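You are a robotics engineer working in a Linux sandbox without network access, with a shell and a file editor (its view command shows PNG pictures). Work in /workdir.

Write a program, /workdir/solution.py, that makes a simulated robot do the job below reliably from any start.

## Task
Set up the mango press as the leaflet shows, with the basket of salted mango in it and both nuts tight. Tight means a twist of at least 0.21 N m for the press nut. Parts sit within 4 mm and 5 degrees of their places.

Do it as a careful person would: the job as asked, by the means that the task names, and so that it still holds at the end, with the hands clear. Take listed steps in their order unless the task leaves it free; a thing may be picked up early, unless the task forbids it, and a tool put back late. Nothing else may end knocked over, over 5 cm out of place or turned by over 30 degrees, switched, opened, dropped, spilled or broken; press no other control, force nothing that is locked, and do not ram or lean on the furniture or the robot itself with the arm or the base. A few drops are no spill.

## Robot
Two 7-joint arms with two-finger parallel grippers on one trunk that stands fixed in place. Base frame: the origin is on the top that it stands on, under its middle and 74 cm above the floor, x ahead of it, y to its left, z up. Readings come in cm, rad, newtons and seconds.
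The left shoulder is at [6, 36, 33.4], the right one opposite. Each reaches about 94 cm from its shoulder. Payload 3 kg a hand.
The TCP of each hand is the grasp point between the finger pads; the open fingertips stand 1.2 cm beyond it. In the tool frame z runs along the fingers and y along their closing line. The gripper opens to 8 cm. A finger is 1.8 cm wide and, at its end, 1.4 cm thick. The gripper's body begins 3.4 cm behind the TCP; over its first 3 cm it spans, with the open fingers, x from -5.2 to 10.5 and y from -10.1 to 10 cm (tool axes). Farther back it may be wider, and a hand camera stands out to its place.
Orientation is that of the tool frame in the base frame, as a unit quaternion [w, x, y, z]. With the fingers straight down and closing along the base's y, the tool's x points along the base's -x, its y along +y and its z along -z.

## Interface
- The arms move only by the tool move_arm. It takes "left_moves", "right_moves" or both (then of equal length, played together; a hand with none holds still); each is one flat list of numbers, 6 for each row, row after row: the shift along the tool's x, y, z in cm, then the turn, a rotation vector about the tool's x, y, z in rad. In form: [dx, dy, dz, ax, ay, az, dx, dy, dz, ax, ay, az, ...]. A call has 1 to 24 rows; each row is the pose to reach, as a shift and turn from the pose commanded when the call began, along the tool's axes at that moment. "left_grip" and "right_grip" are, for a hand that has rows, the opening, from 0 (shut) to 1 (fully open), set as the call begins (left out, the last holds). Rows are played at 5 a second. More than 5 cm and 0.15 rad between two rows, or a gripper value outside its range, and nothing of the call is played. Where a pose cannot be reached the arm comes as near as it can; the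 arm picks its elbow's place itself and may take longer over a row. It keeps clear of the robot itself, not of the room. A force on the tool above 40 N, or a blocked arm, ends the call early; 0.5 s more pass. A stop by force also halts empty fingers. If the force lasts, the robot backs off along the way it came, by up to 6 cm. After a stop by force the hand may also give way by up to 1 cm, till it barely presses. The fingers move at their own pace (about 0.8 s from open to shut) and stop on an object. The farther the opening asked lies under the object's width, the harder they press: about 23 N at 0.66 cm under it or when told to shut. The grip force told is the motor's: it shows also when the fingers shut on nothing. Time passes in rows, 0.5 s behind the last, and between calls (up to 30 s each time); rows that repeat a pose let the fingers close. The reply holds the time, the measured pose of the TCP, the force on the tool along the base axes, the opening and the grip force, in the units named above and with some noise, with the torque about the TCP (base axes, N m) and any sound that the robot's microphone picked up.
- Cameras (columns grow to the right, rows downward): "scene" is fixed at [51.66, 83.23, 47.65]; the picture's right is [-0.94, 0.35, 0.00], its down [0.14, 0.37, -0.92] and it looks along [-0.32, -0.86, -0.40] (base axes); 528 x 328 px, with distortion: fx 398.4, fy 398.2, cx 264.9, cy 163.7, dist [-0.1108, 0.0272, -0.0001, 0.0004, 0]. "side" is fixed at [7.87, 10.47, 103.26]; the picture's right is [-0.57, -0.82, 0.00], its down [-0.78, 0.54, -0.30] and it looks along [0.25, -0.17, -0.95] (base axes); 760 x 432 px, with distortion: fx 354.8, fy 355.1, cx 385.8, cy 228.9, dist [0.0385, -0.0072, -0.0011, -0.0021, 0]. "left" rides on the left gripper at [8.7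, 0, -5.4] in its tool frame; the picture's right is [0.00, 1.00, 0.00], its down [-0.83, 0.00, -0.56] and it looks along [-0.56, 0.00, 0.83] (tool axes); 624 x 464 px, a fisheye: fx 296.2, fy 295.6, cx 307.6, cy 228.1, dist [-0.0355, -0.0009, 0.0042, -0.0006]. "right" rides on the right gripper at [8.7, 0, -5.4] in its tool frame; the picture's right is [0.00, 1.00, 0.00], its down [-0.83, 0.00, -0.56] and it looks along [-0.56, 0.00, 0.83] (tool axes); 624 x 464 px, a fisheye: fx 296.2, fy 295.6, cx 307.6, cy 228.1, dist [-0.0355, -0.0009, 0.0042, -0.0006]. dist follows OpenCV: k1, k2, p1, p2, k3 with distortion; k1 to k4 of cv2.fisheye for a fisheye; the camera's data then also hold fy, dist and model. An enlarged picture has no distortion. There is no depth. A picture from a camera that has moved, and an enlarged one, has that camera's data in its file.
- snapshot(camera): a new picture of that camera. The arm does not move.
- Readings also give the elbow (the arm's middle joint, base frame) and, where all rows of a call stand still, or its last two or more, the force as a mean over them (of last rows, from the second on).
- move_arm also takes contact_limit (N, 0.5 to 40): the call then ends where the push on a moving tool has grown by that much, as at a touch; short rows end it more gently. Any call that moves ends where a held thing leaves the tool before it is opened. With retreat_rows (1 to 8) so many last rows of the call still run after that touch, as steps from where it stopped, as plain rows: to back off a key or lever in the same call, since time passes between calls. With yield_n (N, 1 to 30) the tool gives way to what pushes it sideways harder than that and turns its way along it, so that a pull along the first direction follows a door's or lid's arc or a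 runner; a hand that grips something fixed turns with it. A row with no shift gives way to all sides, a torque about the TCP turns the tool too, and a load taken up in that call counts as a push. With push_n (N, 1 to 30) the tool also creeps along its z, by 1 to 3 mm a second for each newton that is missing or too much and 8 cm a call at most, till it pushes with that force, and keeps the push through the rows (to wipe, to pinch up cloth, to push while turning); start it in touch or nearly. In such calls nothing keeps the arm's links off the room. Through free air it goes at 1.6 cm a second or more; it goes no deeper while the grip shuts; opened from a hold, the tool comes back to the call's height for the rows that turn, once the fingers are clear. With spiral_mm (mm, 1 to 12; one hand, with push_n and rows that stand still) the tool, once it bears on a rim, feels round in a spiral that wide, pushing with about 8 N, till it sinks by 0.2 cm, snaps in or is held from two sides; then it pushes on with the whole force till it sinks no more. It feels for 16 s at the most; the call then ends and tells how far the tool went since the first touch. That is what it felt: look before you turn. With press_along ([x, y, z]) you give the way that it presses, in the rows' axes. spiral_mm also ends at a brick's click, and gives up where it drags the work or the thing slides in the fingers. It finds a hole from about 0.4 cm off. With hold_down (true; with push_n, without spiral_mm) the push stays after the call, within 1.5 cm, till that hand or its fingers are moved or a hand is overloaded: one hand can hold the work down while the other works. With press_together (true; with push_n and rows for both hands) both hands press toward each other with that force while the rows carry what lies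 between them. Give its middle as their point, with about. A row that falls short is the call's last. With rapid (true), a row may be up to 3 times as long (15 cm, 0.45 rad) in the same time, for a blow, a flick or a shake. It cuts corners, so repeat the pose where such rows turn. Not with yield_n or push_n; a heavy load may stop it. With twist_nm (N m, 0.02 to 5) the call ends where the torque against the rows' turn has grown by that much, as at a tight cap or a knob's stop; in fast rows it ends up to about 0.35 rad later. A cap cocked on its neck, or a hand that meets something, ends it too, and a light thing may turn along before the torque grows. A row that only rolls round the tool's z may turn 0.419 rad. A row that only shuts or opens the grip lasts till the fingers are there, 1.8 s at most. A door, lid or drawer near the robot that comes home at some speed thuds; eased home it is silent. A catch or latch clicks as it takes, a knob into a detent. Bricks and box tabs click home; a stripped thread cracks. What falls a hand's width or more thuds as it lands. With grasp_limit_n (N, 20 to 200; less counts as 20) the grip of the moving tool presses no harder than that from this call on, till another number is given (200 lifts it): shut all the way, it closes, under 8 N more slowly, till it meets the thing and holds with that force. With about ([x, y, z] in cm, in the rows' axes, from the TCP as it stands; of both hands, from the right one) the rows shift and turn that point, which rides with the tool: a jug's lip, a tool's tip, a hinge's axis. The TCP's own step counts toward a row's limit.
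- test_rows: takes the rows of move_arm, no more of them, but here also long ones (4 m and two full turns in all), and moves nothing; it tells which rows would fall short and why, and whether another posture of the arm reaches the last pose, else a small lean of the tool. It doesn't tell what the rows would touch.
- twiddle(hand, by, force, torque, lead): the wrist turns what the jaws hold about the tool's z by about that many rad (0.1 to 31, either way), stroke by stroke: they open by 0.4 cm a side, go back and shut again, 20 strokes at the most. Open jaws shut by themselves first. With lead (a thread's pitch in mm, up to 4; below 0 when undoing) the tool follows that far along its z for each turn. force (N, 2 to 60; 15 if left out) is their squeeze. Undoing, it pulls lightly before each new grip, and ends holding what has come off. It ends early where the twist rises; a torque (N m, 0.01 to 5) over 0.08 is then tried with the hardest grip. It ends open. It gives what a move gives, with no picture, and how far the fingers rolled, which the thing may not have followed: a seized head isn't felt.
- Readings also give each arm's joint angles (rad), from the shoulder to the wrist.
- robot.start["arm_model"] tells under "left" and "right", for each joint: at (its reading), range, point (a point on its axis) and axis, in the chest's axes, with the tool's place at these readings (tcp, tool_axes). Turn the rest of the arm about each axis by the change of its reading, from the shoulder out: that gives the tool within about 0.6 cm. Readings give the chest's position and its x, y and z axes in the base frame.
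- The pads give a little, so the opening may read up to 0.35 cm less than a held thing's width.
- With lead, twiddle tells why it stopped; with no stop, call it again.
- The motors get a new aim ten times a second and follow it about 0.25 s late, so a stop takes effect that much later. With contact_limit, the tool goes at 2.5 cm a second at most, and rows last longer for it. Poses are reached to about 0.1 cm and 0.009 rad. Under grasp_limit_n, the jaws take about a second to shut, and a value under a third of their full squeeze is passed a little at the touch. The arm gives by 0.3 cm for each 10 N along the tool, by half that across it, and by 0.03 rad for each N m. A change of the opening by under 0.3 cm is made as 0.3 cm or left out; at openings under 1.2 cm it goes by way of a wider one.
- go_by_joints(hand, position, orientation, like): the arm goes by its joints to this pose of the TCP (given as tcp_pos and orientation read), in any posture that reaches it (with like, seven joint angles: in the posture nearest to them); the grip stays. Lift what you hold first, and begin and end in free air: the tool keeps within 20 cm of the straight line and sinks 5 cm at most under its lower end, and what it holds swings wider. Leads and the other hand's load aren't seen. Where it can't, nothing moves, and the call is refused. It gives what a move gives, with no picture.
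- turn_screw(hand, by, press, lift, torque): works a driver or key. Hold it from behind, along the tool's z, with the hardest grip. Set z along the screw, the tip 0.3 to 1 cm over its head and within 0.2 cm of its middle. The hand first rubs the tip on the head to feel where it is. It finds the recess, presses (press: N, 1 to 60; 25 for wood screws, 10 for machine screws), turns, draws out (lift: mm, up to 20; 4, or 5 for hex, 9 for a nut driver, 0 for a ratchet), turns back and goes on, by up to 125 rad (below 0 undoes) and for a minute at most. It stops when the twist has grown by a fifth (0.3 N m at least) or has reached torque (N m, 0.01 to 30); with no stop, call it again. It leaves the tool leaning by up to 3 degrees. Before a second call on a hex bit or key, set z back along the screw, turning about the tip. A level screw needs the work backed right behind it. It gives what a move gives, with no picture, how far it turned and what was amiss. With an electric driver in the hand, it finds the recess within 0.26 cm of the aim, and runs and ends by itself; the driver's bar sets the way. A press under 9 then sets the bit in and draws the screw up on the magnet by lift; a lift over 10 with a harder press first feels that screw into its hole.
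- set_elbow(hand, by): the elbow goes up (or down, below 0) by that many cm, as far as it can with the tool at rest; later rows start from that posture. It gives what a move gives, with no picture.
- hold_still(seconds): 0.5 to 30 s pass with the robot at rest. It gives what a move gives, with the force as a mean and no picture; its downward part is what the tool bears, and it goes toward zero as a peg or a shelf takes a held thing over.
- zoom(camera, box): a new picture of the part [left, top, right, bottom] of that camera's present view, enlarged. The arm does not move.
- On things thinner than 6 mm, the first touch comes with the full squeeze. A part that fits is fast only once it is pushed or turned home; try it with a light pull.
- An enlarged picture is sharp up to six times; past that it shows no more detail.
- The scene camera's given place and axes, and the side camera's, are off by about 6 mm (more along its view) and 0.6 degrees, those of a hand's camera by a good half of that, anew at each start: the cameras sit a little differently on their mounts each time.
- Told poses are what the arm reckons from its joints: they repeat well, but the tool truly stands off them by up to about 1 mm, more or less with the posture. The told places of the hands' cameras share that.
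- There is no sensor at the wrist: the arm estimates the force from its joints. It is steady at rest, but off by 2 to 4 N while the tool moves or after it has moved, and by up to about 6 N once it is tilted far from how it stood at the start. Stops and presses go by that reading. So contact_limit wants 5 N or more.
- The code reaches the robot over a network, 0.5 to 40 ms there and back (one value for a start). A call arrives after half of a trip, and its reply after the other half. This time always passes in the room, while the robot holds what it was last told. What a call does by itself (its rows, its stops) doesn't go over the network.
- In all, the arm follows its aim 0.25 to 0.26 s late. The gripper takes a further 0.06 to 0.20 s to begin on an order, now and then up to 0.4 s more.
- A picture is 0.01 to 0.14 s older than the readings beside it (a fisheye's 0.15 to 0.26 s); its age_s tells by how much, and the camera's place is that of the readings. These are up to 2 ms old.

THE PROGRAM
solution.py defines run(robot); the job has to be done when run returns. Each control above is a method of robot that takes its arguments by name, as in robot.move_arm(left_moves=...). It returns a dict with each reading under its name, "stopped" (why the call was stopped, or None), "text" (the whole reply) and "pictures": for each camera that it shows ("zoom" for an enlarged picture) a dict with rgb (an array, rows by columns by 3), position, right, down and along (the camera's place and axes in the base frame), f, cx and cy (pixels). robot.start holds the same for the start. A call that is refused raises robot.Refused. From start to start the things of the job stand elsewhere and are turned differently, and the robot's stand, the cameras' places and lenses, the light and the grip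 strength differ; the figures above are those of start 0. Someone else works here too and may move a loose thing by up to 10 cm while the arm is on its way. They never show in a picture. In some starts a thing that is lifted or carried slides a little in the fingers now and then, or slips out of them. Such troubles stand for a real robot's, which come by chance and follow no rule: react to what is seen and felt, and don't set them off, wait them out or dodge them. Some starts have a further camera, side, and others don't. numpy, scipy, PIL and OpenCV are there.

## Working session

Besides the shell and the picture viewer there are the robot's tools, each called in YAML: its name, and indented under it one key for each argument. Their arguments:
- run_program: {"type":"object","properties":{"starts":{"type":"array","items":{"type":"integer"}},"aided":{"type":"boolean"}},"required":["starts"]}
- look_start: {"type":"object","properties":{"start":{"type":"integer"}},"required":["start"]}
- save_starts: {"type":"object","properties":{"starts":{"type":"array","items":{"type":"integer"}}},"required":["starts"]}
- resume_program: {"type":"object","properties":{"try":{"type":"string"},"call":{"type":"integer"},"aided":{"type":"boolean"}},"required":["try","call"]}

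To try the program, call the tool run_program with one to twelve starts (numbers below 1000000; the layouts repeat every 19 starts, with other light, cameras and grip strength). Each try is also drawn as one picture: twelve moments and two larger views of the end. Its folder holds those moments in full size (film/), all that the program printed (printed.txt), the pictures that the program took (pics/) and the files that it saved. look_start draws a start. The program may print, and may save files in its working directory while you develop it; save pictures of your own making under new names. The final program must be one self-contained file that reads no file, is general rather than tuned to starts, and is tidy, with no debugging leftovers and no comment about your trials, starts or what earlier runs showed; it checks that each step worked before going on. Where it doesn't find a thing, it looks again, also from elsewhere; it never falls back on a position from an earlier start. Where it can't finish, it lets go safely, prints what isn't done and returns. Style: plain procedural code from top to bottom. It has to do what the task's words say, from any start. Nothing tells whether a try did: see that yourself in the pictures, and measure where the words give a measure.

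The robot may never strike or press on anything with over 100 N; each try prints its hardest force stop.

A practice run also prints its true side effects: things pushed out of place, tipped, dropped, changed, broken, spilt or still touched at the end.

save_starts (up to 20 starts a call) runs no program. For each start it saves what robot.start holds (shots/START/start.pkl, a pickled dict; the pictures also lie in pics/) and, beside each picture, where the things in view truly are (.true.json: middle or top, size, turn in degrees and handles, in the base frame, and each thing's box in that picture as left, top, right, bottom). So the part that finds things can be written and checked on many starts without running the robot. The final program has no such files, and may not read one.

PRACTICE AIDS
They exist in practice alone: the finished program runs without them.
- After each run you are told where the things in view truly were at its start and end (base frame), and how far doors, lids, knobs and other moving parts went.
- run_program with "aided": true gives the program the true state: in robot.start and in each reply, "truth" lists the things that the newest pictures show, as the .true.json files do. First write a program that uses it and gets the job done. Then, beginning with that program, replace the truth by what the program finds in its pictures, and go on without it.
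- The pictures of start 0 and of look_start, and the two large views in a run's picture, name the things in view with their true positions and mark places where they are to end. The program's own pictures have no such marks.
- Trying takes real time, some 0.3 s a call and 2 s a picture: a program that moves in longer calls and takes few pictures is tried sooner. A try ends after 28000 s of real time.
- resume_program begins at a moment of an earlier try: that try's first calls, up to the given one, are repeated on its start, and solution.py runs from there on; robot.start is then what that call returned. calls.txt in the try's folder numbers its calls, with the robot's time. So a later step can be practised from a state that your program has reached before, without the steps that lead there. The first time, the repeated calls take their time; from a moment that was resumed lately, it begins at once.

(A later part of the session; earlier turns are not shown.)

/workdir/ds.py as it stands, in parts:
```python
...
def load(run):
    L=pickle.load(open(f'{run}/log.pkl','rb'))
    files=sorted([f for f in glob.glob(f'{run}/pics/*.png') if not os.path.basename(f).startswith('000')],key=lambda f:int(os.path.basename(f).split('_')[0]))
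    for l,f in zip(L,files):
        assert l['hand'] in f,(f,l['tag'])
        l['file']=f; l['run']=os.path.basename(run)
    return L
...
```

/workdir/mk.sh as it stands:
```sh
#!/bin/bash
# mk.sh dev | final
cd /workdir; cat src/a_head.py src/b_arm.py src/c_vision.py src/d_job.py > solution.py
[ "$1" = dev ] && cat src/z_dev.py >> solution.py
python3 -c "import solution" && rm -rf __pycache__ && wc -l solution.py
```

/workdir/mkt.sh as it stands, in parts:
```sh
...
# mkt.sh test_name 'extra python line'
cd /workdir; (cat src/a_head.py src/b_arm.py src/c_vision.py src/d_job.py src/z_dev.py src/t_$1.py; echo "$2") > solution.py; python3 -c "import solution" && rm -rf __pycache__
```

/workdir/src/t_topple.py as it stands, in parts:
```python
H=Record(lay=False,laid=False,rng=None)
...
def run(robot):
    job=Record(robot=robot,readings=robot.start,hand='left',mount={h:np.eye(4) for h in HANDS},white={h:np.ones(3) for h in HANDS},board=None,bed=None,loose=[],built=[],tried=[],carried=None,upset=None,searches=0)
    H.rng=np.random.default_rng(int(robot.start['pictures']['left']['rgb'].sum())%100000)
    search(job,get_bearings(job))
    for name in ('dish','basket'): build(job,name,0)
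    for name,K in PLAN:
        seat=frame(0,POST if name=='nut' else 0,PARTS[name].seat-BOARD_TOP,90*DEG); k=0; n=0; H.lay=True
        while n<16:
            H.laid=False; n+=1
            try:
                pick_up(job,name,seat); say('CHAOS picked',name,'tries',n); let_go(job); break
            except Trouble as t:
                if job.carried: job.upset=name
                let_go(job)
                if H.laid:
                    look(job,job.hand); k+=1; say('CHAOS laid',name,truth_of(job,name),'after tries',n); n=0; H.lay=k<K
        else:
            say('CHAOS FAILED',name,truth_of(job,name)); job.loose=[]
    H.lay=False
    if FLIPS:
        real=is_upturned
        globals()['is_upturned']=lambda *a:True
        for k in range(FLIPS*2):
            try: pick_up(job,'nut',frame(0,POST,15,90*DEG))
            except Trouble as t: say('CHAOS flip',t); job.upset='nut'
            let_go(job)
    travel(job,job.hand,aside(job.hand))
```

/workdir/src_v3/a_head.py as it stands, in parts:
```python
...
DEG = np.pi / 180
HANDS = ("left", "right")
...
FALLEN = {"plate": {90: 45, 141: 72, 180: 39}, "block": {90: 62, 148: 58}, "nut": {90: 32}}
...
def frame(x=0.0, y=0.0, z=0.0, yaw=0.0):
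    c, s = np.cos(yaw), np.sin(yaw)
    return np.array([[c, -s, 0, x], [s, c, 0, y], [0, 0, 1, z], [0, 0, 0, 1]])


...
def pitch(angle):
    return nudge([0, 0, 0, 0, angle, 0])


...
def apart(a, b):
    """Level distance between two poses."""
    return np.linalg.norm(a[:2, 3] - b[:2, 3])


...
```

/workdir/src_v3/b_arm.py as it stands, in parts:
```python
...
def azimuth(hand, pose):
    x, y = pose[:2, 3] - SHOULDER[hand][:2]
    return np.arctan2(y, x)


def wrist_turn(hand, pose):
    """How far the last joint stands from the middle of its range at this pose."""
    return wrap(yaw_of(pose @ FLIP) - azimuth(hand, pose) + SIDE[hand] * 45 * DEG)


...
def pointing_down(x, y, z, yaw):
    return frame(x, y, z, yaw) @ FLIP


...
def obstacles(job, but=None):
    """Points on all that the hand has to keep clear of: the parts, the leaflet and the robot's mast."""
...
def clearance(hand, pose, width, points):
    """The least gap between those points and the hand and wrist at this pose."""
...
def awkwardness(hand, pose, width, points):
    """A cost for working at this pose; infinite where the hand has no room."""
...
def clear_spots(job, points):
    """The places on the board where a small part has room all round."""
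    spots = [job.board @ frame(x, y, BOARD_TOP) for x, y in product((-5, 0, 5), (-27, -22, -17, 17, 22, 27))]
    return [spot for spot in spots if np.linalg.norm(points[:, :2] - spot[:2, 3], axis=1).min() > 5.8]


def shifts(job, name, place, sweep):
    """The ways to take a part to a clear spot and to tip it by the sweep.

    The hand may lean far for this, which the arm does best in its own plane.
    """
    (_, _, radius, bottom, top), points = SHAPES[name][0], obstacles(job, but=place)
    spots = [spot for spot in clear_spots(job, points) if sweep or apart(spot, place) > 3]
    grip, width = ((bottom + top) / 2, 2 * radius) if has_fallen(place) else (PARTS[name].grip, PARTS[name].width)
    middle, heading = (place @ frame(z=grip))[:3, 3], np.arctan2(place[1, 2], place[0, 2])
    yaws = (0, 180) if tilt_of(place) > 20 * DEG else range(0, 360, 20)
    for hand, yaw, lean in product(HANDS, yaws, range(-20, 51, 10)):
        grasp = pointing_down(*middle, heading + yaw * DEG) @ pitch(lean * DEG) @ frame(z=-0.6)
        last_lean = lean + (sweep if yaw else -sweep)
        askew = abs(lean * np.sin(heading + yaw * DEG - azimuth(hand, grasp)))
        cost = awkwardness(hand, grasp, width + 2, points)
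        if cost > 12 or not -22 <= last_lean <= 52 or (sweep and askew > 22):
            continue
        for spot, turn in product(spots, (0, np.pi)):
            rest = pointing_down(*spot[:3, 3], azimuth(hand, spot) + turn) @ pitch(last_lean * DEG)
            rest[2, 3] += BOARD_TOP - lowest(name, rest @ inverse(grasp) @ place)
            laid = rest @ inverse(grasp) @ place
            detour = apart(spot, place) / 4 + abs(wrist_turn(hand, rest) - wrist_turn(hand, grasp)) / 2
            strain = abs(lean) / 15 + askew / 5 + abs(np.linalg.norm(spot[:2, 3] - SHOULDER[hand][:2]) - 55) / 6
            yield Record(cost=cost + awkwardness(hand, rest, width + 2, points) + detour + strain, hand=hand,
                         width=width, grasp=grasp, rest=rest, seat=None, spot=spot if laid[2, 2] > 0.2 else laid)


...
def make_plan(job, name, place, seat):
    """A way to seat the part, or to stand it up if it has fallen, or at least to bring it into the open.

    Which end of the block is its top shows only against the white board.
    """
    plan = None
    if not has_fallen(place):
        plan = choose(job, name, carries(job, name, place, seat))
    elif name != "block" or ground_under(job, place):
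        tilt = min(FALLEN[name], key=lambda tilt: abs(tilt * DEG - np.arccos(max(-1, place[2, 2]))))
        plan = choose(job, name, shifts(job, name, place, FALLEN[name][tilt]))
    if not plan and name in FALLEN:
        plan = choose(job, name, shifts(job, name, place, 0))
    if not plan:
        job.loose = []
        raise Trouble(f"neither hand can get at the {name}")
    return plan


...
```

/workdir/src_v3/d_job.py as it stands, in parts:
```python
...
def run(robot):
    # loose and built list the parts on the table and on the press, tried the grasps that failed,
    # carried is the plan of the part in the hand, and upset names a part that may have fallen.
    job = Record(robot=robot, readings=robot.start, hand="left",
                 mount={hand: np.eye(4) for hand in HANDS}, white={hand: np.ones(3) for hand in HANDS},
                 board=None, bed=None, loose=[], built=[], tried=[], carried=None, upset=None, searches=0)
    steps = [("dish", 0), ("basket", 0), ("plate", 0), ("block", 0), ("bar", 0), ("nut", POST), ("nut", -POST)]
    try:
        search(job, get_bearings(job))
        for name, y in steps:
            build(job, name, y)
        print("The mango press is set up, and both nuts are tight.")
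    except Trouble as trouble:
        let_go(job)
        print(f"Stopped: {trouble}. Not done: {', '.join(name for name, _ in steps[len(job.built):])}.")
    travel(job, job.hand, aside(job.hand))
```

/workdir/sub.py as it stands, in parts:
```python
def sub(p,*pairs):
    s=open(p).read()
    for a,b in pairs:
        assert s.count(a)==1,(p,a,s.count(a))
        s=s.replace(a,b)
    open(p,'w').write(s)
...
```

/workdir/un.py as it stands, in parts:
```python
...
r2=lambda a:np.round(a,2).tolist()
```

```bash
cd /workdir && cat > t_sh.py <<'E'
from un import *
L=ds.load('runs/066_start118'); l=L[41]
job=Record(board=l['board'],bed=l['bed'],built=l['built'],upset='plate',loose=list(l['loose']))
print([(n,r2(p[:3,3])) for n,p in job.loose])
place=[p for n,p in job.loose if n=='plate'][0]; pts=obstacles(job,but=place)
mid=(place@frame(z=.46))[:3,3]; heading=np.arctan2(place[1,2],place[0,2]); print(r2(mid),heading/DEG,np.arccos(place[2,2])/DEG)
for hand,yaw,lean in product(HANDS,(0,180),range(-20,51,10)):
    g=pointing_down(*mid,heading+yaw*DEG)@pitch(lean*DEG)@frame(z=-.6)
    print(hand,yaw,lean,'last',lean+(72 if yaw else -72),'room',round(clearance(hand,g,9.2,pts),2),'wt',round(wrist_turn(hand,g)/DEG),'cost',round(awkwardness(hand,g,9.2,pts),1),'askew',round(abs(lean*np.sin(heading+yaw*DEG-azimuth(hand,g))))) if hand=='right' else 0
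print([r2(s[:2,3]) for s in clear_spots(job,pts)])
E
python3 t_sh.py
```

```text
[('plate', [28.13, 20.4, 3.67]), ('bar', [23.82, -19.2, 0.8]), ('block', [21.14, 32.57, 0.8]), ('nut', [29.55, -23.84, 0.8]), ('nut', [39.08, -26.5, 0.8])]
[28.01, 20.13, 3.32] -113.97192627978538 140.4358588108204
right 0 -20 last -92 room 2.08 wt 132 cost 4.2 askew 1
right 0 -10 last -82 room 2.1 wt 132 cost 3.7 askew 0
right 0 0 last -72 room 1.82 wt 132 cost 4.0 askew 0
right 0 10 last -62 room 0.3 wt 132 cost inf askew 0
right 0 20 last -52 room -1.0 wt 132 cost inf askew 1
right 0 30 last -42 room -1.64 wt 132 cost inf askew 1
right 0 40 last -32 room -1.23 wt 132 cost inf askew 2
right 0 50 last -22 room -0.69 wt 132 cost inf askew 2
right 180 -20 last 52 room 0.0 wt -48 cost inf askew 1
right 180 -10 last 62 room 1.03 wt -48 cost 4.1 askew 0
right 180 0 last 72 room 2.12 wt -48 cost 2.1 askew 0
right 180 10 last 82 room 2.1 wt -48 cost 2.1 askew 0
right 180 20 last 92 room 2.08 wt -48 cost 2.7 askew 1
right 180 30 last 102 room 2.32 wt -48 cost 3.6 askew 1
right 180 40 last 112 room 1.43 wt -48 cost 5.7 askew 2
right 180 50 last 122 room 0.42 wt -48 cost 13.4 askew 2
[[27.88, 20.16], [27.88, 25.16], [32.91, -13.84], [32.88, 20.16], [32.88, 25.16], [32.88, 30.16], [37.92, -18.83], [37.91, -13.83], [37.88, 20.17], [37.88, 25.17], [37.88, 30.17]]
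```

```bash
cd /workdir && python3 - <<'E'
from sub import sub
sub('src/b_arm.py',
("""    spots = [spot for spot in clear_spots(job, points) if sweep or apart(spot, place) > 3]
""","""    spots = [spot for spot in clear_spots(job, points) if sweep or all(apart(spot, end) > 3 for end in job.dead_ends)]
"""),
("""    if not plan and name in FALLEN:
        plan =""","""    if not plan and name in FALLEN:
        job.dead_ends.append(place)
        plan ="""))
sub('src/d_job.py',
("""    # loose and built list the parts on the table and on the press, tried the grasps that failed,
    # carried is the plan of the part in the hand, and upset names a part that may have fallen.
""","""    # loose and built list the parts on the table and on the press, tried the grasps that failed, and
    # dead_ends the places where a part could be neither seated nor stood up. carried is the plan of
    # the part in the hand, and upset names a part that may have fallen.
"""),
("""                 board=None, bed=None, loose=[], built=[], tried=[], carried=None, upset=None, searches=0)
""","""                 board=None, bed=None, loose=[], built=[], tried=[], dead_ends=[],
                 carried=None, upset=None, searches=0)
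"""))
sub('src/t_topple.py',("tried=[],","tried=[],dead_ends=[],"),("n=0; H.lay=k<K","n=0; H.lay=k<K; job.dead_ends=[]"))
E
./mkt.sh topple 'PLAN=[("plate",3)]; FLIPS=0'
```

```text
(no output)
```

run_program:
  starts: [118,20,27,104,94]
  aided: true

```text
start 118: the program ran to its end; ended at 1121 s after 937 calls; force stops 0; side effects: none; picture: runs/067_start118/film.png
truly, at the start (base frame, cm): brine dish middle [38.2, 22.8, 2.1], turned -90.0 degrees; mango basket middle [40.3, -16.1, 4.3], turned -113.0 degrees; pressing plate middle [24.0, 22.7, 2.3], turned 83.0 degrees; pressure block middle [21.3, 32.7, 3.5], turned -58.0 degrees; press bar middle [23.8, -18.9, 1.6], turned -90.0 degrees; press nut middle [29.5, -23.6, 1.5], turned -26.0 degrees; press nut middle [39.0, -26.3, 1.5], turned 78.0 degrees; mango press leaflet middle [58.7, 0.0, 13.3], turned -87.0 degrees; press bed middle [33.0, 3.3, 8.6], turned -90.0 degrees; press work board middle [33.0, 3.3, 0.4], turned -90.0 degrees
truly, at the end (base frame, cm): brine dish middle [33.0, 3.3, 4.2], turned -124.0 degrees; mango basket middle [33.0, 3.4, 6.8], turned -115.0 degrees; pressing plate middle [28.0, 20.6, 2.3], turned 166.0 degrees; pressure block middle [21.3, 32.7, 3.5], turned -58.0 degrees; press bar middle [23.8, -18.9, 1.6], turned -90.0 degrees; press nut middle [29.5, -23.6, 1.5], turned -26.0 degrees; press nut middle [39.0, -26.3, 1.5], turned 78.0 degrees; mango press leaflet middle [58.7, 0.0, 13.3], turned -87.0 degrees
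Trying the dish again: while lifting the dish: stopped in row 4 (right hand): the held thing left the tool.

start 20: the program ran to its end; ended at 1309 s after 925 calls; force stops 0; side effects: none; picture: runs/067_start20/film.png
truly, at the start (base frame, cm): brine dish middle [38.2, 22.8, 2.1], turned -90.0 degrees; mango basket middle [38.8, -16.2, 4.3], turned -90.0 degrees; pressing plate middle [27.1, 23.9, 2.3], turned -175.0 degrees; pressure block middle [26.8, 33.9, 3.5], turned 39.0 degrees; press bar middle [23.8, -18.9, 1.6], turned -90.0 degrees; press nut middle [22.0, -1.2, 1.5], turned 27.0 degrees; press nut middle [31.2, -11.7, 1.5], turned -154.0 degrees; mango press leaflet middle [58.2, 2.5, 13.3], turned -95.0 degrees; press bed middle [33.0, 3.3, 8.6], turned -90.0 degrees; press work board middle [33.0, 3.3, 0.4], turned -90.0 degrees
truly, at the end (base frame, cm): brine dish middle [33.0, 3.3, 4.2], turned -121.0 degrees; mango basket middle [33.0, 3.3, 6.8], turned -90.0 degrees; pressing plate middle [26.8, 25.6, 2.3], turned -27.0 degrees; pressure block middle [26.8, 33.9, 3.5], turned 39.0 degrees; press bar middle [23.8, -18.9, 1.6], turned -90.0 degrees; press nut middle [22.0, -1.2, 1.5], turned 27.0 degrees; press nut middle [31.2, -11.7, 1.5], turned -154.0 degrees; mango press leaflet middle [58.2, 2.5, 13.3], turned -95.0 degrees

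start 27: the program ran to its end; ended at 911 s after 901 calls; force stops 1, the hardest at 40 N; side effects: none; picture: runs/067_start27/film.png
truly, at the start (base frame, cm): brine dish middle [38.2, 22.8, 2.1], turned -90.0 degrees; mango basket middle [37.4, -15.3, 4.3], turned -90.0 degrees; pressing plate middle [21.7, 21.8, 2.3], turned 29.0 degrees; pressure block middle [37.6, 32.8, 3.5], turned -131.0 degrees; press bar middle [23.8, -18.9, 1.6], turned -90.0 degrees; press nut middle [30.0, -13.2, 1.5], turned -90.0 degrees; press nut middle [28.5, -24.0, 1.5], turned -171.0 degrees; mango press leaflet middle [57.7, 9.5, 13.3], turned -93.0 degrees; press bed middle [33.0, 3.3, 8.6], turned -90.0 degrees; press work board middle [33.0, 3.3, 0.4], turned -90.0 degrees
truly, at the end (base frame, cm): brine dish middle [33.1, 3.3, 4.2], turned -122.0 degrees; mango basket middle [33.0, 3.3, 6.8], turned -88.0 degrees; pressing plate middle [27.8, 21.3, 2.3], turned 58.0 degrees; pressure block middle [37.6, 32.8, 3.5], turned -131.0 degrees; press bar middle [23.8, -18.9, 1.6], turned -90.0 degrees; press nut middle [30.0, -13.2, 1.5], turned -90.0 degrees; press nut middle [28.5, -24.0, 1.5], turned -171.0 degrees; mango press leaflet middle [57.7, 9.5, 13.3], turned -93.0 degrees

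start 104: the program ran to its end; ended at 893 s after 659 calls; force stops 0; side effects: none; picture: runs/067_start104/film.png
truly, at the start (base frame, cm): brine dish middle [38.2, 12.8, 2.1], turned -90.0 degrees; mango basket middle [38.8, -26.2, 4.3], turned -90.0 degrees; pressing plate middle [27.5, 13.2, 2.3], turned 171.0 degrees; pressure block middle [38.3, 21.9, 3.5], turned -70.0 degrees; press bar middle [23.8, -28.9, 1.6], turned -90.0 degrees; press nut middle [43.3, -35.7, 1.5], turned -82.0 degrees; press nut middle [31.5, -28.1, 1.5], turned 119.0 degrees; mango press leaflet middle [58.6, 3.4, 13.3], turned -87.0 degrees; press bed middle [33.0, -6.7, 8.6], turned -90.0 degrees; press work board middle [33.0, -6.7, 0.4], turned -90.0 degrees
truly, at the end (base frame, cm): brine dish middle [33.0, -6.6, 4.2], turned -119.0 degrees; mango basket middle [33.0, -6.7, 6.8], turned -15.0 degrees; pressing plate middle [27.6, 10.1, 2.3], turned -87.0 degrees; pressure block middle [38.3, 21.9, 3.5], turned -70.0 degrees; press bar middle [23.8, -28.9, 1.6], turned -90.0 degrees; press nut middle [43.3, -35.7, 1.5], turned -82.0 degrees; press nut middle [31.5, -28.1, 1.5], turned 119.0 degrees; mango press leaflet middle [58.6, 3.4, 13.3], turned -87.0 degrees
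Trying the basket again: the basket has been moved.

start 94: the program ran to its end; ended at 242 s after 205 calls; force stops 0; side effects: press plate is still touched; picture: runs/067_start94/film.png
truly, at the start (base frame, cm): brine dish middle [33.2, 27.8, 2.1], turned -90.0 degrees; mango basket middle [33.7, -9.5, 4.3], turned -111.0 degrees; pressing plate middle [22.2, 24.8, 2.3], turned -76.0 degrees; pressure block middle [31.6, 37.1, 3.5], turned -137.0 degrees; press bar middle [17.3, -17.4, 1.6], turned 109.0 degrees; press nut middle [25.0, -12.5, 1.5], turned -74.0 degrees; press nut middle [31.4, -22.1, 1.5], turned 158.0 degrees; mango press leaflet middle [55.3, 9.6, 13.3], turned -90.0 degrees; press bed middle [28.0, 8.3, 8.6], turned -90.0 degrees; press work board middle [28.0, 8.3, 0.4], turned -90.0 degrees
truly, at the end (base frame, cm): brine dish middle [28.0, 8.3, 4.2], turned -77.0 degrees; mango basket middle [28.0, 8.4, 6.8], turned -21.0 degrees; pressing plate middle [22.2, 24.8, 2.3], turned -76.0 degrees; pressure block middle [31.6, 37.1, 3.5], turned -137.0 degrees; press bar middle [17.3, -17.4, 1.6], turned 109.0 degrees; press nut middle [25.0, -12.5, 1.5], turned -74.0 degrees; press nut middle [31.4, -22.1, 1.5], turned 158.0 degrees; press bed middle [28.0, 8.3, 8.6], turned -90.0 degrees; press work board middle [28.0, 8.3, 0.4], turned -90.0 degrees; mango press leaflet middle [55.3, 9.6, 13.3], turned -90.0 degrees
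Trying the basket again: the basket has been moved.
```

```bash
cd /workdir; for s in 118 20 27 104; do echo == $s; grep -E "CHAOS|ELBOW|  stop|SOUND" runs/067_start$s/log.txt | grep -v "changed by as much" | cut -c1-170; done; echo == 94; tail -22 runs/067_start94/log.txt | cut -c1-330; grep "stop FORCE" runs/067_start27/log.txt | grep -v "changed by as much" | cut -c1-600
```

```text
== 118
[97 p10]   stop move_arm stopped in row 4 (right hand): the held thing left the tool; the commanded pose is now the measured one [33.79, 20.12, 8.26] [-0.4, -0.8, -0.2]
[316 p29] CHAOS laid plate [[([34.8, -16.1, 2.5], 141)]] after tries 2
[589 p42] CHAOS laid plate [[([18.7, 19.7, 1.7], 141)]] after tries 6
[899 p57] CHAOS laid plate [[([16.9, -14.7, 1.5], 180)]] after tries 8
[1101 p66] CHAOS picked plate tries 5
== 20
[237 p26] CHAOS laid plate [[([17.2, -10.6, 1.7], 141)]] after tries 1
[744 p50] CHAOS laid plate [[([33.1, 44.5, 1.7], 141)]] after tries 11
[1155 p70] CHAOS laid plate [[([34.3, 25.4, 2.5], 141)]] after tries 12
[1240 p75]   stop move_arm stopped in row 18 (right hand): the held thing left the tool; the commanded pose is now the measured one [33.61, 25.36, 20.26] [0.0, -0.9, 0.0]
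[1240 p75] SOUND heard: thud
[1286 p78] CHAOS picked plate tries 4
== 27
[231 p25] CHAOS laid plate [[([26.2, 27.7, 2.5], 141)]] after tries 1
[401 p34] CHAOS laid plate [[([36.3, -17.4, 2.5], 141)]] after tries 4
[493 p38]   stop FORCE move_arm stopped in row 1 (right hand): the force on the tool passed its limit at 40 N (the readings are from after the stop); the commanded pose i
[506 p38]   stop REFUSED go_by_joints was refused (it found no way there; nothing moved)
[570 p41] CHAOS laid plate [[([19.5, 15.5, 1.7], 141)]] after tries 5
[732 p51]   stop REFUSED go_by_joints was refused (it found no way there; nothing moved)
[735 p51]   stop REFUSED go_by_joints was refused (it found no way there; nothing moved)
[891 p59] CHAOS picked plate tries 9
== 104
[229 p27] CHAOS laid plate [[([19.7, 20.8, 1.5], 180)]] after tries 1
[382 p37] CHAOS laid plate [[([18.5, 19.3, 1.5], 180)]] after tries 6
[544 p47] CHAOS laid plate [[([15.4, -19.4, 1.5], 180)]] after tries 6
[875 p62] CHAOS picked plate tries 9
== 94
[197 p24]   no: right hand would fall short: row 4, 5 (row 4: the arm would meet the other arm; short by 5.6 cm and 0.419 rad;
[197 p24]   no: right hand would fall short: row 1, 2 (row 1: the arm would meet the other arm; short by 4.5 cm and 0.035 rad;
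[197 p24]   no: right hand would fall short: row 5 (row 5: the arm would meet the robot's body; short by 8.6 cm and 0.0 rad; n
[197 p24]   no: left hand would fall short: row 2, 3 (row 2: joint 2, 4 at its end (1 is at the shoulder); short by 10.8 cm an
[197 p24]   no: left hand would fall short: row 1, 2 (row 1: joint 2, 4 at its end (1 is at the shoulder); short by 15.7 cm an
[197 p24]   no: left hand would fall short: row 2, 3 (row 2: the arm would meet the robot's body; short by 0.7 cm and 0.035 ra
[197 p24]   no: left hand would fall short: row 1, 2 (row 1: joint 2, 4 at its end (1 is at the shoulder); short by 18.2 cm an
[197 p24]   no: left hand would fall short: row 1, 2 (row 1: joint 2, 4 at its end (1 is at the shoulder); short by 17.4 cm an
[197 p24] PLAN plate none
[197 p24]   no: right hand would fall short: row 4, 5 (row 4: the arm would meet the other arm; short by 5.6 cm and 0.419 rad;
[197 p24]   no: right hand would fall short: row 1, 2 (row 1: the arm would meet the other arm; short by 4.5 cm and 0.035 rad;
[197 p24]   no: right hand would fall short: row 5 (row 5: the arm would meet the robot's body; short by 8.6 cm and 0.0 rad; n
[197 p24]   no: left hand would fall short: row 2, 3 (row 2: joint 2, 4 at its end (1 is at the shoulder); short by 10.8 cm an
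[197 p24]   no: left hand would fall short: row 1, 2 (row 1: joint 2, 4 at its end (1 is at the shoulder); short by 15.7 cm an
[197 p24]   no: left hand would fall short: row 2, 3 (row 2: the arm would meet the robot's body; short by 0.7 cm and 0.035 ra
[197 p24]   no: left hand would fall short: row 1, 2 (row 1: joint 2, 4 at its end (1 is at the shoulder); short by 18.2 cm an
[197 p24]   no: left hand would fall short: row 1, 2 (row 1: joint 2, 4 at its end (1 is at the shoulder); short by 17.4 cm an
[197 p24] PLAN plate none
[210 p25]   locate plate [22.16, 24.73, 0.81] 0.66 err [-0.04, -0.07, 0.01] tilt 0 yaw -76
[221 p26]   locate plate [22.14, 24.75, 0.83] 0.69 err [-0.06, -0.05, 0.03] tilt 0 yaw -76
[230 p26] CHAOS picked plate tries 1
[230 p26] LET GO None
[493 p38]   stop FORCE move_arm stopped in row 1 (right hand): the force on the tool passed its limit at 40 N (the readings are from after the stop); the commanded pose is now the me [([58.06, 25.98, 39.03], [-1.1, -1.6, -1.1]), ([27.92, 20.28, 4.42], [-0.1, -0.4, 0.3])] ['<module>', 'run', 'let_go', 'let_go', 'set_jaws']
```

View /workdir/runs/067_start94/film.png

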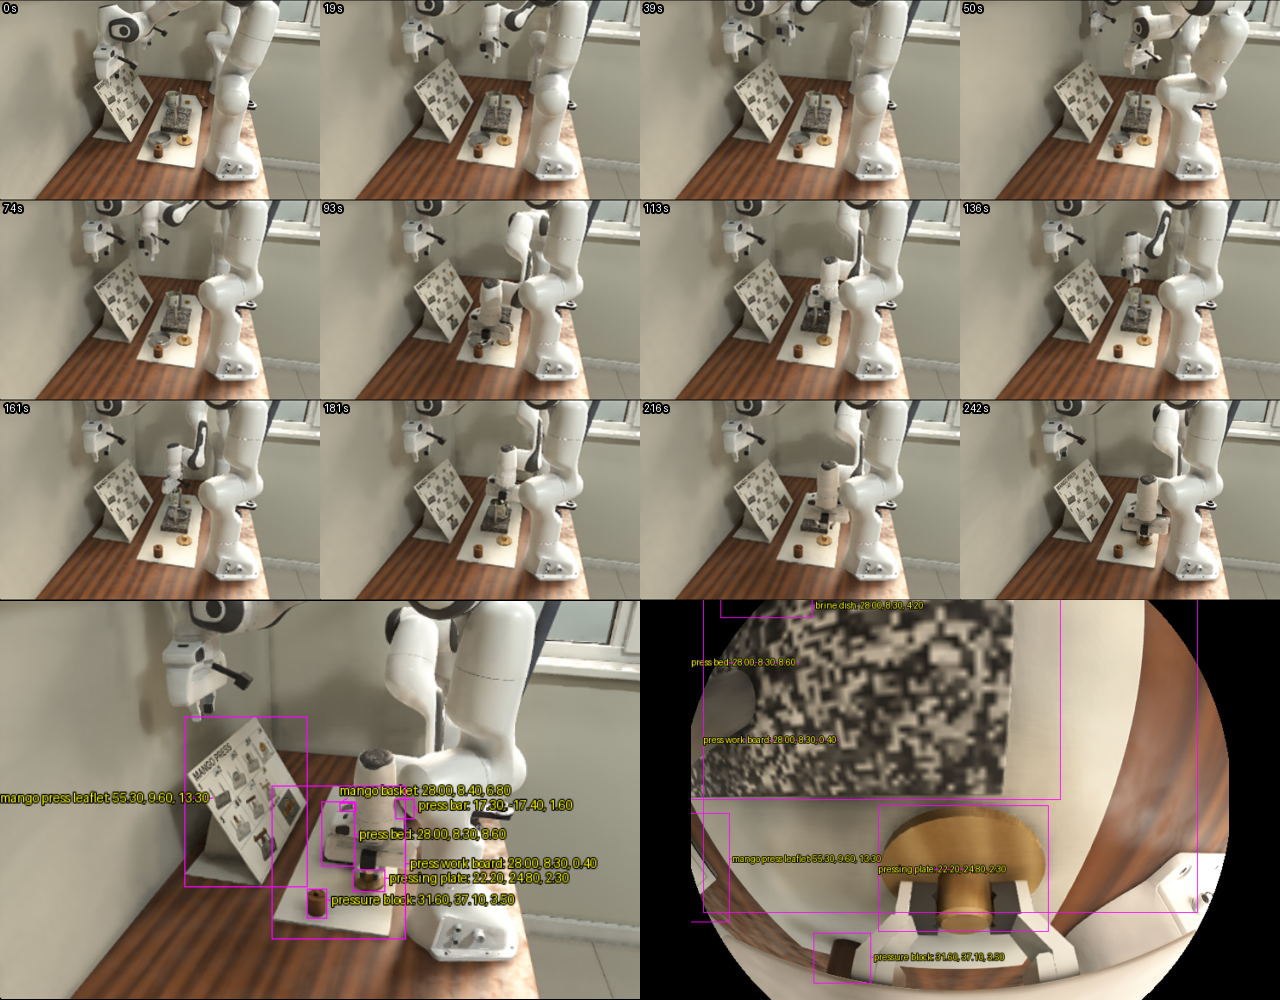

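```bash
cd /workdir && tail -12 runs/067_start94/calls.txt | cut -c1-200; grep -n "PLAN plate" runs/067_start94/log.txt | cut -c1-150; echo; awk -F'[ :]+' '{print}' runs/067_start27/calls.txt | grep -nE " 4(8[4-9]|9[0-9])\.[0-9]" | cut -c1-260; sed -n '/^\[4[3-9][0-9] p3[6-8]\]/p' runs/067_start27/log.txt | grep -v "  no:" | cut -c1-420
```

```text
194 221.0 s snapshot
195 223.3 s move_arm
196 224.0 s move_arm
197 224.7 s move_arm
198 225.5 s move_arm
199 226.6 s move_arm
200 229.5 s move_arm
201 231.6 s hold_still
202 236.9 s move_arm
203 239.8 s move_arm
204 240.9 s move_arm
205 241.7 s move_arm
36:[192 p24] PLAN plate right [22.0, 24.7, 3.3] 90 -> [27.96, 8.25, 11.05] 130 lean 0 0 cost 4.0 room 1.8
45:[197 p24] PLAN plate none
54:[197 p24] PLAN plate none
63:[197 p24] PLAN plate none

470:470 486.9 s move_arm
471:471 490.2 s move_arm
472:472 492.2 s hold_still
473:473 493.1 s move_arm
474:474 495.4 s move_arm
475:475 495.6 s test_rows
476:476 495.6 s test_rows
477:477 495.7 s test_rows
478:478 495.7 s test_rows
479:479 495.7 s test_rows
480:480 495.7 s test_rows
481:481 495.8 s test_rows
482:482 495.8 s test_rows
483:483 495.8 s test_rows
484:484 495.8 s test_rows
485:485 495.8 s test_rows
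486:486 495.8 s test_rows
487:487 495.8 s test_rows
488:488 495.8 s test_rows
489:489 495.8 s test_rows
490:490 495.8 s test_rows
491:491 495.8 s test_rows
492:492 495.8 s test_rows
493:493 495.8 s test_rows
494:494 495.8 s test_rows
495:495 495.8 s test_rows
496:496 495.8 s test_rows
497:497 495.8 s test_rows
498:498 495.8 s test_rows
499:499 495.8 s test_rows
500:500 495.8 s test_rows
501:501 495.8 s test_rows
502:502 495.8 s test_rows
503:503 495.8 s test_rows
504:504 495.8 s test_rows
505:505 497.2 s move_arm
506:506 497.9 s move_arm
507:507 498.6 s move_arm
508:508 499.3 s move_arm
[441 p36]   locate plate [35.54, -18.01, 3.67] 0.57 err [-0.76, -0.61, 2.67] tilt 141 yaw -12
[441 p36] LET GO the plate has been moved
[441 p36] SHIFT plate right [35.96, -17.75, 3.88] -148 -> [27.92, 20.37, 4.65] 69 lean -20 52 cost 35.9 room 0.9
[447 p37]   locate plate [35.53, -18.0, 3.66] 0.61 err [-0.77, -0.6, 2.66] tilt 141 yaw -12
[460 p38]   locate plate [35.53, -18.04, 3.7] 0.42 err [-0.77, -0.64, 2.7] tilt 141 yaw -12
[468 p38]   grip 43.6 7.06
[490 p38] LET GO the plate had to be stood in the open first
[493 p38]   stop FORCE move_arm stopped in row 1 (right hand): the force on the tool passed its limit at 40 N (the readings are from after the stop); the commanded pose is now the me [([58.06, 25.98, 39.03], [-1.1, -1.6, -1.1]), ([27.92, 20.28, 4.42], [-0.1, -0.4, 0.3])] ['<module>', 'run', 'let_go', 'let_go', 'set_jaws']
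[495 p38] PLAN plate right [27.92, 20.37, 3.3] 90 -> [33.06, 3.27, 11.06] 130 lean 0 0 cost 4.0 room 1.8
```

```bash
cd /workdir; cat runs/063_start113/printed.txt runs/063_start117/printed.txt; ls runs/063_start113; python3 - <<'E'
import re
def load(r): 
    L=[l.split() for l in open(f'runs/{r}/calls.txt') if l[0].isdigit()]
    return [(int(a[0]),float(a[1]),a[3]) for a in L]
for r in ('063_start113','063_start117','066_start118','066_start27','066_start20','066_start111'):
    C=load(r); g=[i for i,c in enumerate(C) if c[2]=='go_by_joints' and C[i][1]-C[i-1][1]>4.0 and c[1]>100]
    # handover: four long joint moves close together
    seen=-99
    for i in g:
        near=[j for j in g if i<=j<i+40]
        if len(near)>=4 and i>seen+40:
            seen=i; print(r,C[i][:2],' '.join(f"{C[k][2][0]}{C[k][1]-C[k-1][1]:.1f}" for k in range(i-3,near[3]+14) if C[k][2]!='test_rows'))
E
```

```text
Trying the dish again: while lifting the dish: stopped in row 7 (right hand): the held thing left the tool.
Trying the dish again: the dish has been moved.
Trying the nut again: while bringing the nut to the press: stopped in row 4 (left hand): the held thing left the tool.
Trying the nut again: the nut has been moved.
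Trying the nut again: while lifting the nut: stopped in row 4 (left hand): the held thing left the tool.
Trying the nut again: the nut lay upside down.
The mango press is set up, and both nuts are tight.
Trying the bar again: while lifting the bar: stopped in row 6 (left hand): the held thing left the tool.
Trying the nut again: while lifting the nut: stopped in row 8 (left hand): the held thing left the tool.
Trying the nut again: the nut has been moved.
Trying the nut again: the nut lay upside down.
The mango press is set up, and both nuts are tight.
calls.txt
film
film.png
pics
printed.txt
solution.py
```

```bash
cd /workdir && python3 - <<'E'
def load(r): 
    L=[l.split() for l in open(f'runs/{r}/calls.txt') if l[0].isdigit()]
    return [(int(a[0]),float(a[1]),a[3]) for a in L]
for r in ('063_start113','063_start117','066_start118','066_start27','066_start20','066_start111'):
    C=load(r); g=[i for i,c in enumerate(C) if c[2]=='go_by_joints' and c[1]>100]
    seen=-99
    for i in g:
        near=[j for j in g if i<=j<i+24 and C[j][1]-C[j-1][1]>2.5]
        if len(near)>=4 and near[0]==i and i>seen+24:
            seen=i; print(r,C[i][:2],' '.join(f"{C[k][2][0]}{C[k][1]-C[k-1][1]:.1f}" for k in range(i-2,near[3]+16) if C[k][2]!='test_rows'))
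E
diff <(sed -n '/^def turn_over/,/^def put_back/p' final_v2.py) <(sed -n '/^def turn_over/,/^def put_back/p' src/d_job.py)
```

```text
063_start113 (598, 869.8) m1.7 m1.1 g3.7 m1.5 g3.0 m4.4 m0.7 m0.7 m0.7 m4.1 m0.7 m0.8 m0.7 m1.1 m1.1 m2.6 g3.0 m2.5 g3.0 m1.5 h2.0 m0.8 m2.9 m5.4 m5.3 m3.5 m1.3 m2.3 h1.0 s0.0 m2.2 m1.2 m2.1
063_start117 (495, 756.0) m2.1 m1.9 g3.7 m1.6 g3.1 m4.3 m0.8 m0.7 m0.7 m4.4 m0.7 m0.7 m0.8 m1.1 m1.0 m2.5 g3.0 m2.5 g3.1 m1.5 h2.1 m0.7 m1.9 m5.4 m5.3 m4.1 m0.9 m2.6 m0.9 m0.7 h1.1 s0.0
066_start118 (921, 1202.1) g2.2 m0.7 g3.0 m1.6 g3.1 m4.3 m0.8 m0.7 m0.7 m4.3 m0.7 m0.8 m0.7 m1.1 m1.1 m2.4 g3.0 m2.5 g3.8 m1.5 h2.0 m0.7 m1.8 m5.3 m5.3 m3.8 m0.9 m2.5 m0.9 m0.7 h1.1 s0.0
066_start27 (1705, 2487.4) s0.0 m5.3 g5.0 g2.8 h1.0 s0.0 h1.0 s0.0 m19.3 m1.5 m2.1 m1.8 h1.0 s0.0 g10.2 m2.1 m1.7 m2.9 g1.3 m2.1 h1.0 s0.0 g10.6 m2.8 m2.1 m2.1 m2.9 m2.1 m1.3 h1.0 s0.0 m11.3 m2.1 m2.3 m1.5 g1.4
066_start27 (2022, 3141.1) m1.7 m1.2 g3.9 m1.5 g3.0 m4.3 m0.7 m0.7 m0.7 m4.3 m0.7 m0.7 m0.7 m1.1 m1.1 m2.5 g2.9 m2.3 g3.1 m1.6 h2.0 m0.7 m1.3 m5.3 m5.3 m3.7 m0.9 m2.5 m1.5 m0.7 h1.0 s0.0
066_start20 (2518, 4192.5) g2.8 g2.8 h1.0 s0.1 h1.0 s0.0 m18.9 m1.6 m2.3 m1.5 h1.0 s0.0 g10.0 m2.1 m2.5 m2.1 g1.5 m2.1 h1.0 s0.0 g8.9 m2.1 m2.9 m2.9 m2.1 m2.1 m1.3 h1.1 s0.0 m9.8 m2.2 m2.3 m1.4 g1.4
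066_start20 (2738, 4550.9) m1.8 m1.1 g3.1 m1.6 g3.2 m4.3 m0.8 m0.7 m0.7 m4.1 m0.8 m0.7 m0.7 m1.6 m1.2 m2.5 g3.0 m2.3 g3.8 m1.5 h2.0 m0.7 m1.6 m5.3 m5.3 m3.8 m0.9 m2.5 m1.6 m0.8 h1.0 s0.0
066_start111 (1679, 2787.0) s0.0 m5.4 g5.1 g2.8 h1.0 s0.0 h1.0 s0.0 m18.9 m1.5 m2.9 m1.5 h1.1 s0.0 g10.4 m2.8 m1.9 m2.1 g1.4 m2.1 h1.0 s0.0 g10.3 m2.3 m2.9 m2.1 m2.9 m2.1 m1.5 h1.0 s0.0 m11.9 m2.2 m2.1 m1.5 g1.4
066_start111 (1906, 3307.6) s0.0 m5.3 g5.1 g2.7 h1.0 s0.0 h1.1 s0.0 m17.7 m1.5 m2.1 m1.5 h1.0 s0.0 g9.5 m2.9 m1.8 m2.9 g1.4 m2.1 h1.0 s0.0 g8.9 m2.9 m2.1 m2.1 m2.9 m2.1 m1.5 h1.0 s0.0 m10.4 m2.3 m2.1 m1.5 g1.5
066_start111 (2266, 3637.7) m2.3 m2.0 g3.4 m2.2 g3.1 m4.1 m0.7 m0.8 m0.7 m4.3 m0.7 m0.7 m0.7 m1.6 m1.2 m2.5 g3.2 m2.3 g3.8 m1.6 h2.0 m0.7 m2.0 m5.3 m5.3 m3.7 m0.9 m2.5 m1.1 m0.8 h1.0 s0.0
6c6
<     giver, taker, width = plan.hand, other(plan.hand), free_width("nut")
---
>     giver, taker, width = plan.hand, other(plan.hand), free_width(NUT)
21,22c21,22
<         if grips(job, taker, "nut"):
<             job.hand, job.carried = taker, free_spot(job, taker, frame(z=PARTS["nut"].height) @ holds[taker])
---
>         if grips(job, taker, NUT):
>             job.hand, job.carried = taker, free_spot(job, taker, frame(z=NUT.height) @ holds[taker])
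```

```bash
cd /workdir && cat > solution.py <<'E'
def run(robot):
    s = robot.start
    print(s.get("stopped"), [(s[h + "_tcp_pos"], s[h + "_opening"], s[h + "_wrist_force"]) for h in ("left", "right")])
E
sed -n '596,630p' runs/063_start113/calls.txt | tr '\n' ';'
```

```text
596 865.0 s move_arm;597 866.1 s move_arm;598 869.8 s go_by_joints;599 871.3 s move_arm;600 874.3 s go_by_joints;601 878.7 s move_arm;602 879.4 s move_arm;603 880.1 s move_arm;604 880.8 s move_arm;605 884.9 s move_arm;606 885.6 s move_arm;607 886.4 s move_arm;608 887.1 s move_arm;609 888.2 s move_arm;610 889.3 s move_arm;611 891.9 s move_arm;612 894.9 s go_by_joints;613 897.4 s move_arm;614 900.4 s go_by_joints;615 901.9 s move_arm;616 903.9 s hold_still;617 904.7 s move_arm;618 907.6 s move_arm;619 913.0 s move_arm;620 918.3 s move_arm;621 921.8 s move_arm;622 923.1 s move_arm;623 925.4 s move_arm;624 926.4 s hold_still;625 926.4 s snapshot;626 928.6 s move_arm;627 929.8 s move_arm;628 929.8 s test_rows;629 931.9 s move_arm;630 933.2 s move_arm;
```

resume_program:
  try: "063_start113"
  call: 611

```text
start 113: the program ran to its end; ended at 892 s after 0 calls; force stops 0; side effects: press nut0 is still touched; picture: runs/068_start113/film.png
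truly, at the start (base frame, cm): brine dish middle [33.2, 27.8, 2.1], turned -90.0 degrees; mango basket middle [33.7, -9.5, 4.3], turned -111.0 degrees; pressing plate middle [22.2, 24.8, 2.3], turned -76.0 degrees; pressure block middle [31.6, 37.1, 3.5], turned -137.0 degrees; press bar middle [17.3, -17.4, 1.6], turned 109.0 degrees; press nut middle [25.0, -12.5, 1.5], turned -75.0 degrees; press nut middle [31.4, -22.1, 1.5], turned 158.0 degrees; mango press leaflet middle [55.3, 9.6, 13.3], turned -90.0 degrees; press bed middle [28.0, 8.3, 8.6], turned -90.0 degrees
truly, at the end (base frame, cm): brine dish middle [28.1, 8.5, 4.2], turned -61.0 degrees; mango basket middle [28.1, 8.4, 6.8], turned -35.0 degrees; pressing plate middle [28.1, 8.3, 10.0], turned -36.0 degrees; pressure block middle [28.1, 8.3, 12.0], turned -142.0 degrees; press bar middle [28.1, 8.4, 14.6], turned 90.0 degrees; press nut middle [40.0, 0.3, 34.0], turned -1.0 degrees; press nut middle [28.1, 16.2, 16.1], turned -141.0 degrees; mango press leaflet middle [55.3, 9.6, 13.3], turned -90.0 degrees; press bed middle [28.0, 8.4, 8.6], turned -90.0 degrees; press work board middle [28.0, 8.3, 0.4], turned -90.0 degrees
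None [([39.95, 10.42, 34.08], 4.91, [-3.0, -0.8, -1.2]), ([39.92, -0.27, 34.01], 2.88, [0.1, -4.7, -2.4])]
```

```bash
cd /workdir; tail -2 runs/063_start113/calls.txt; sed -n '631,660p' runs/063_start113/calls.txt | grep -v test_rows | tr '\n' ';'
```

```text
800 1290.9 s move_arm
801 1292.9 s move_arm
631 934.2 s hold_still;632 934.2 s snapshot;634 936.5 s move_arm;635 938.2 s move_arm;636 939.2 s hold_still;637 939.2 s snapshot;638 942.6 s move_arm;639 944.3 s move_arm;642 946.2 s move_arm;643 947.3 s move_arm;644 948.0 s move_arm;645 949.0 s hold_still;646 949.0 s snapshot;647 955.0 s move_arm;648 957.3 s move_arm;649 958.0 s move_arm;650 958.8 s move_arm;651 959.5 s move_arm;652 960.5 s hold_still;653 960.5 s snapshot;654 962.9 s move_arm;655 963.6 s move_arm;656 964.3 s move_arm;657 965.0 s move_arm;658 966.1 s move_arm;659 969.2 s move_arm;660 970.2 s hold_still;
```

resume_program:
  try: "063_start113"
  call: 627

```text
start 113: the program ran to its end; ended at 930 s after 0 calls; force stops 0; side effects: none; picture: runs/069_start113/film.png
truly, at the start (base frame, cm): brine dish middle [33.2, 27.8, 2.1], turned -90.0 degrees; mango basket middle [33.7, -9.5, 4.3], turned -111.0 degrees; pressing plate middle [22.2, 24.8, 2.3], turned -76.0 degrees; pressure block middle [31.6, 37.1, 3.5], turned -137.0 degrees; press bar middle [17.3, -17.4, 1.6], turned 109.0 degrees; press nut middle [25.0, -12.5, 1.5], turned -75.0 degrees; press nut middle [31.4, -22.1, 1.5], turned 158.0 degrees; mango press leaflet middle [55.3, 9.6, 13.3], turned -90.0 degrees; press bed middle [28.0, 8.3, 8.6], turned -90.0 degrees
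truly, at the end (base frame, cm): brine dish middle [28.1, 8.5, 4.2], turned -61.0 degrees; mango basket middle [28.1, 8.4, 6.8], turned -35.0 degrees; pressing plate middle [28.1, 8.3, 10.0], turned -36.0 degrees; pressure block middle [28.1, 8.3, 12.0], turned -142.0 degrees; press bar middle [28.1, 8.4, 14.6], turned 90.0 degrees; press nut middle [31.1, -15.7, 1.5], turned 59.0 degrees; press nut middle [28.1, 16.2, 16.1], turned -141.0 degrees; mango press leaflet middle [55.3, 9.6, 13.3], turned -90.0 degrees
None [([58.03, 26.0, 38.95], 4.91, [-1.4, 0.0, -1.2]), ([57.76, -25.74, 38.22], 4.87, [-1.1, 0.4, -0.8])]
```

resume_program:
  try: "063_start113"
  call: 800

```text
start 113: the program ran to its end; ended at 1278 s after 0 calls; force stops 1, the hardest at 40 N; side effects: none; picture: runs/070_start113/film.png
truly, at the start (base frame, cm): brine dish middle [33.2, 27.8, 2.1], turned -90.0 degrees; mango basket middle [33.7, -9.5, 4.3], turned -111.0 degrees; pressing plate middle [22.2, 24.8, 2.3], turned -76.0 degrees; pressure block middle [31.6, 37.1, 3.5], turned -137.0 degrees; press bar middle [17.3, -17.4, 1.6], turned 109.0 degrees; press nut middle [25.0, -12.5, 1.5], turned -75.0 degrees; press nut middle [31.4, -22.1, 1.5], turned 158.0 degrees; mango press leaflet middle [55.3, 9.6, 13.3], turned -90.0 degrees; press bed middle [28.0, 8.3, 8.6], turned -90.0 degrees
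truly, at the end (base frame, cm): brine dish middle [28.1, 8.4, 4.2], turned -61.0 degrees; mango basket middle [28.1, 8.3, 6.8], turned -35.0 degrees; pressing plate middle [28.1, 8.3, 10.0], turned -36.0 degrees; pressure block middle [28.1, 8.3, 12.0], turned -142.0 degrees; press bar middle [28.1, 8.4, 14.6], turned 89.0 degrees; press nut middle [28.0, 0.5, 16.1], turned 89.0 degrees; press nut middle [28.1, 16.1, 16.1], turned -141.0 degrees; mango press leaflet middle [55.3, 9.6, 13.3], turned -90.0 degrees; press bed middle [28.0, 8.3, 8.6], turned -90.0 degrees; press work board middle [28.0, 8.3, 0.4], turned -90.0 degrees
None [([57.99, 25.99, 39.09], 4.91, [-0.2, -1.8, -3.7]), ([41.5, -16.03, 30.75], 4.96, [0.0, 0.9, 0.0])]
```

```bash
cd /workdir; ls runs/070_start113 runs/070_start113/film; wc -l runs/070_start113/calls.txt; python3 - <<'E'
def load(r): 
    L=[l.split() for l in open(f'runs/{r}/calls.txt') if l[0].isdigit()]
    return [(int(a[0]),float(a[1]),a[3]) for a in L]
def show(r,a,b):
    C=load(r); out=''
    for k in range(1,len(C)):
        if a<=C[k][0]<=b and C[k][2] not in('test_rows','hold_still'):
            out+=f"\n {C[k][0]}: " if C[k][2]=='snapshot' else f"{C[k][2][0]}{C[k][1]-C[k-1][1]:.1f} "
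    print(r,out)
show('063_start113',640,801)
try: show('070_start113',640,801)
except Exception as e: print(e)
E
```

```text
runs/070_start113:
calls.txt
film
film.png
printed.txt
solution.py

runs/070_start113/film:
00_928s.png
01_978s.png
02_978s.png
03_1064s.png
04_1064s.png
05_1144s.png
06_1144s.png
07_1206s.png
08_1206s.png
09_1270s.png
10_1270s.png
11_1278s.png
800 runs/070_start113/calls.txt
063_start113 m1.9 m1.1 m0.7 
 646: m6.0 m2.3 m0.7 m0.8 m0.7 
 653: m2.4 m0.7 m0.7 m0.7 m1.1 m3.1 
 661: m0.7 
 664: m2.1 
 667: m0.9 m1.5 
 671: m0.8 m0.7 m0.7 m0.8 m1.6 
 678: m1.0 m1.1 
 682: m1.1 g1.2 m1.7 m1.1 
 689: m0.9 m2.5 m0.7 m0.7 m0.7 t66.5 m0.9 m1.5 m1.3 
 700: m1.3 g1.2 m1.2 m2.5 m0.7 m0.7 m0.7 t66.5 m1.2 m1.5 m1.3 
 713: m1.3 g1.1 m1.1 m2.5 m0.7 m0.7 m0.8 t37.9 m1.2 m1.3 m1.1 
 726: m1.3 m2.5 m0.8 m0.7 m0.7 m1.5 m1.5 m1.3 m1.4 m1.6 
 738: m1.5 m2.5 m0.7 m0.7 m0.7 m1.6 m1.5 m0.9 m1.3 m1.3 
 750: m1.9 m2.5 m0.8 m0.7 m0.7 m1.5 m1.5 m1.1 m1.4 m1.3 
 762: m2.1 m2.5 m0.7 m0.7 m0.7 m1.5 m1.6 m1.3 m1.3 m1.1 
 774: m2.3 m2.5 m0.7 m0.8 m0.7 m1.5 m1.5 m1.5 m1.4 m1.1 
 786: m1.9 m1.1 m2.5 m0.7 m0.7 m1.1 m1.5 m2.0 m0.9 m1.3 m1.1 
 799: m2.2 m2.0 
070_start113 m1.9 m1.2 m0.8 
 646: m5.9 m2.3 m0.8 m0.7 m0.7 
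 653: m2.2 m0.8 m0.7 m0.7 m1.4 m3.2 
 661: m0.7 
 664: m2.1 
 667: m0.9 m1.5 
 671: m0.8 m0.7 m0.7 m0.8 m1.8 
 678: m0.9 m1.2 
 682: m1.2 g1.1 m1.7 m0.9 
 689: m0.9 m2.5 m0.7 m0.7 m0.7 t65.4 m0.9 m1.5 m1.3 
 700: m1.3 g1.3 m1.1 m2.5 m0.7 m0.7 m0.7 t66.0 m1.2 m1.5 m1.4 
 713: m1.3 g1.1 m1.1 m2.5 m0.7 m0.8 m0.7 t26.8 m1.2 m1.4 m0.9 
 726: m1.3 m2.5 m0.7 m0.7 m0.7 m1.5 m1.7 m0.9 m1.3 m1.5 
 738: m1.5 m2.5 m0.8 m0.7 m0.7 m1.5 m1.5 m1.1 m1.3 m1.4 
 750: m1.9 m2.5 m0.7 m0.7 m0.7 m1.5 m2.1 m1.1 m1.4 m1.3 
 762: m2.1 m2.5 m0.7 m0.7 m0.7 m1.5 m1.6 m1.3 m1.3 m1.1 
 774: m2.3 m2.5 m0.7 m0.9 m0.7 m1.7 m2.1 m0.9 m1.3 m1.1 
 786: m1.9 m1.1 m2.5 m0.8 m0.7 m0.7 m1.5 m1.5 m1.1 m1.3 m1.2 
 799: m2.4 
```

```bash
cd /workdir && grep -H "passed its limit" runs/0[3-6]*/log.txt | sed -E 's/the force on the tool passed its limit at//; s/\(the readings are.*is now the me[a-z ]*//; s/runs\///; s/log.txt//' | cut -c1-330 | tail -20
```

```text
067_start27/:[493 p38]   stop FORCE move_arm stopped in row 1 (right hand):  40 N [([58.06, 25.98, 39.03], [-1.1, -1.6, -1.1]), ([27.92, 20.28, 4.42], [-0.1, -0.4, 0.3])] ['<module>', 'run', 'let_go', 'let_go', 'set_jaws']
```

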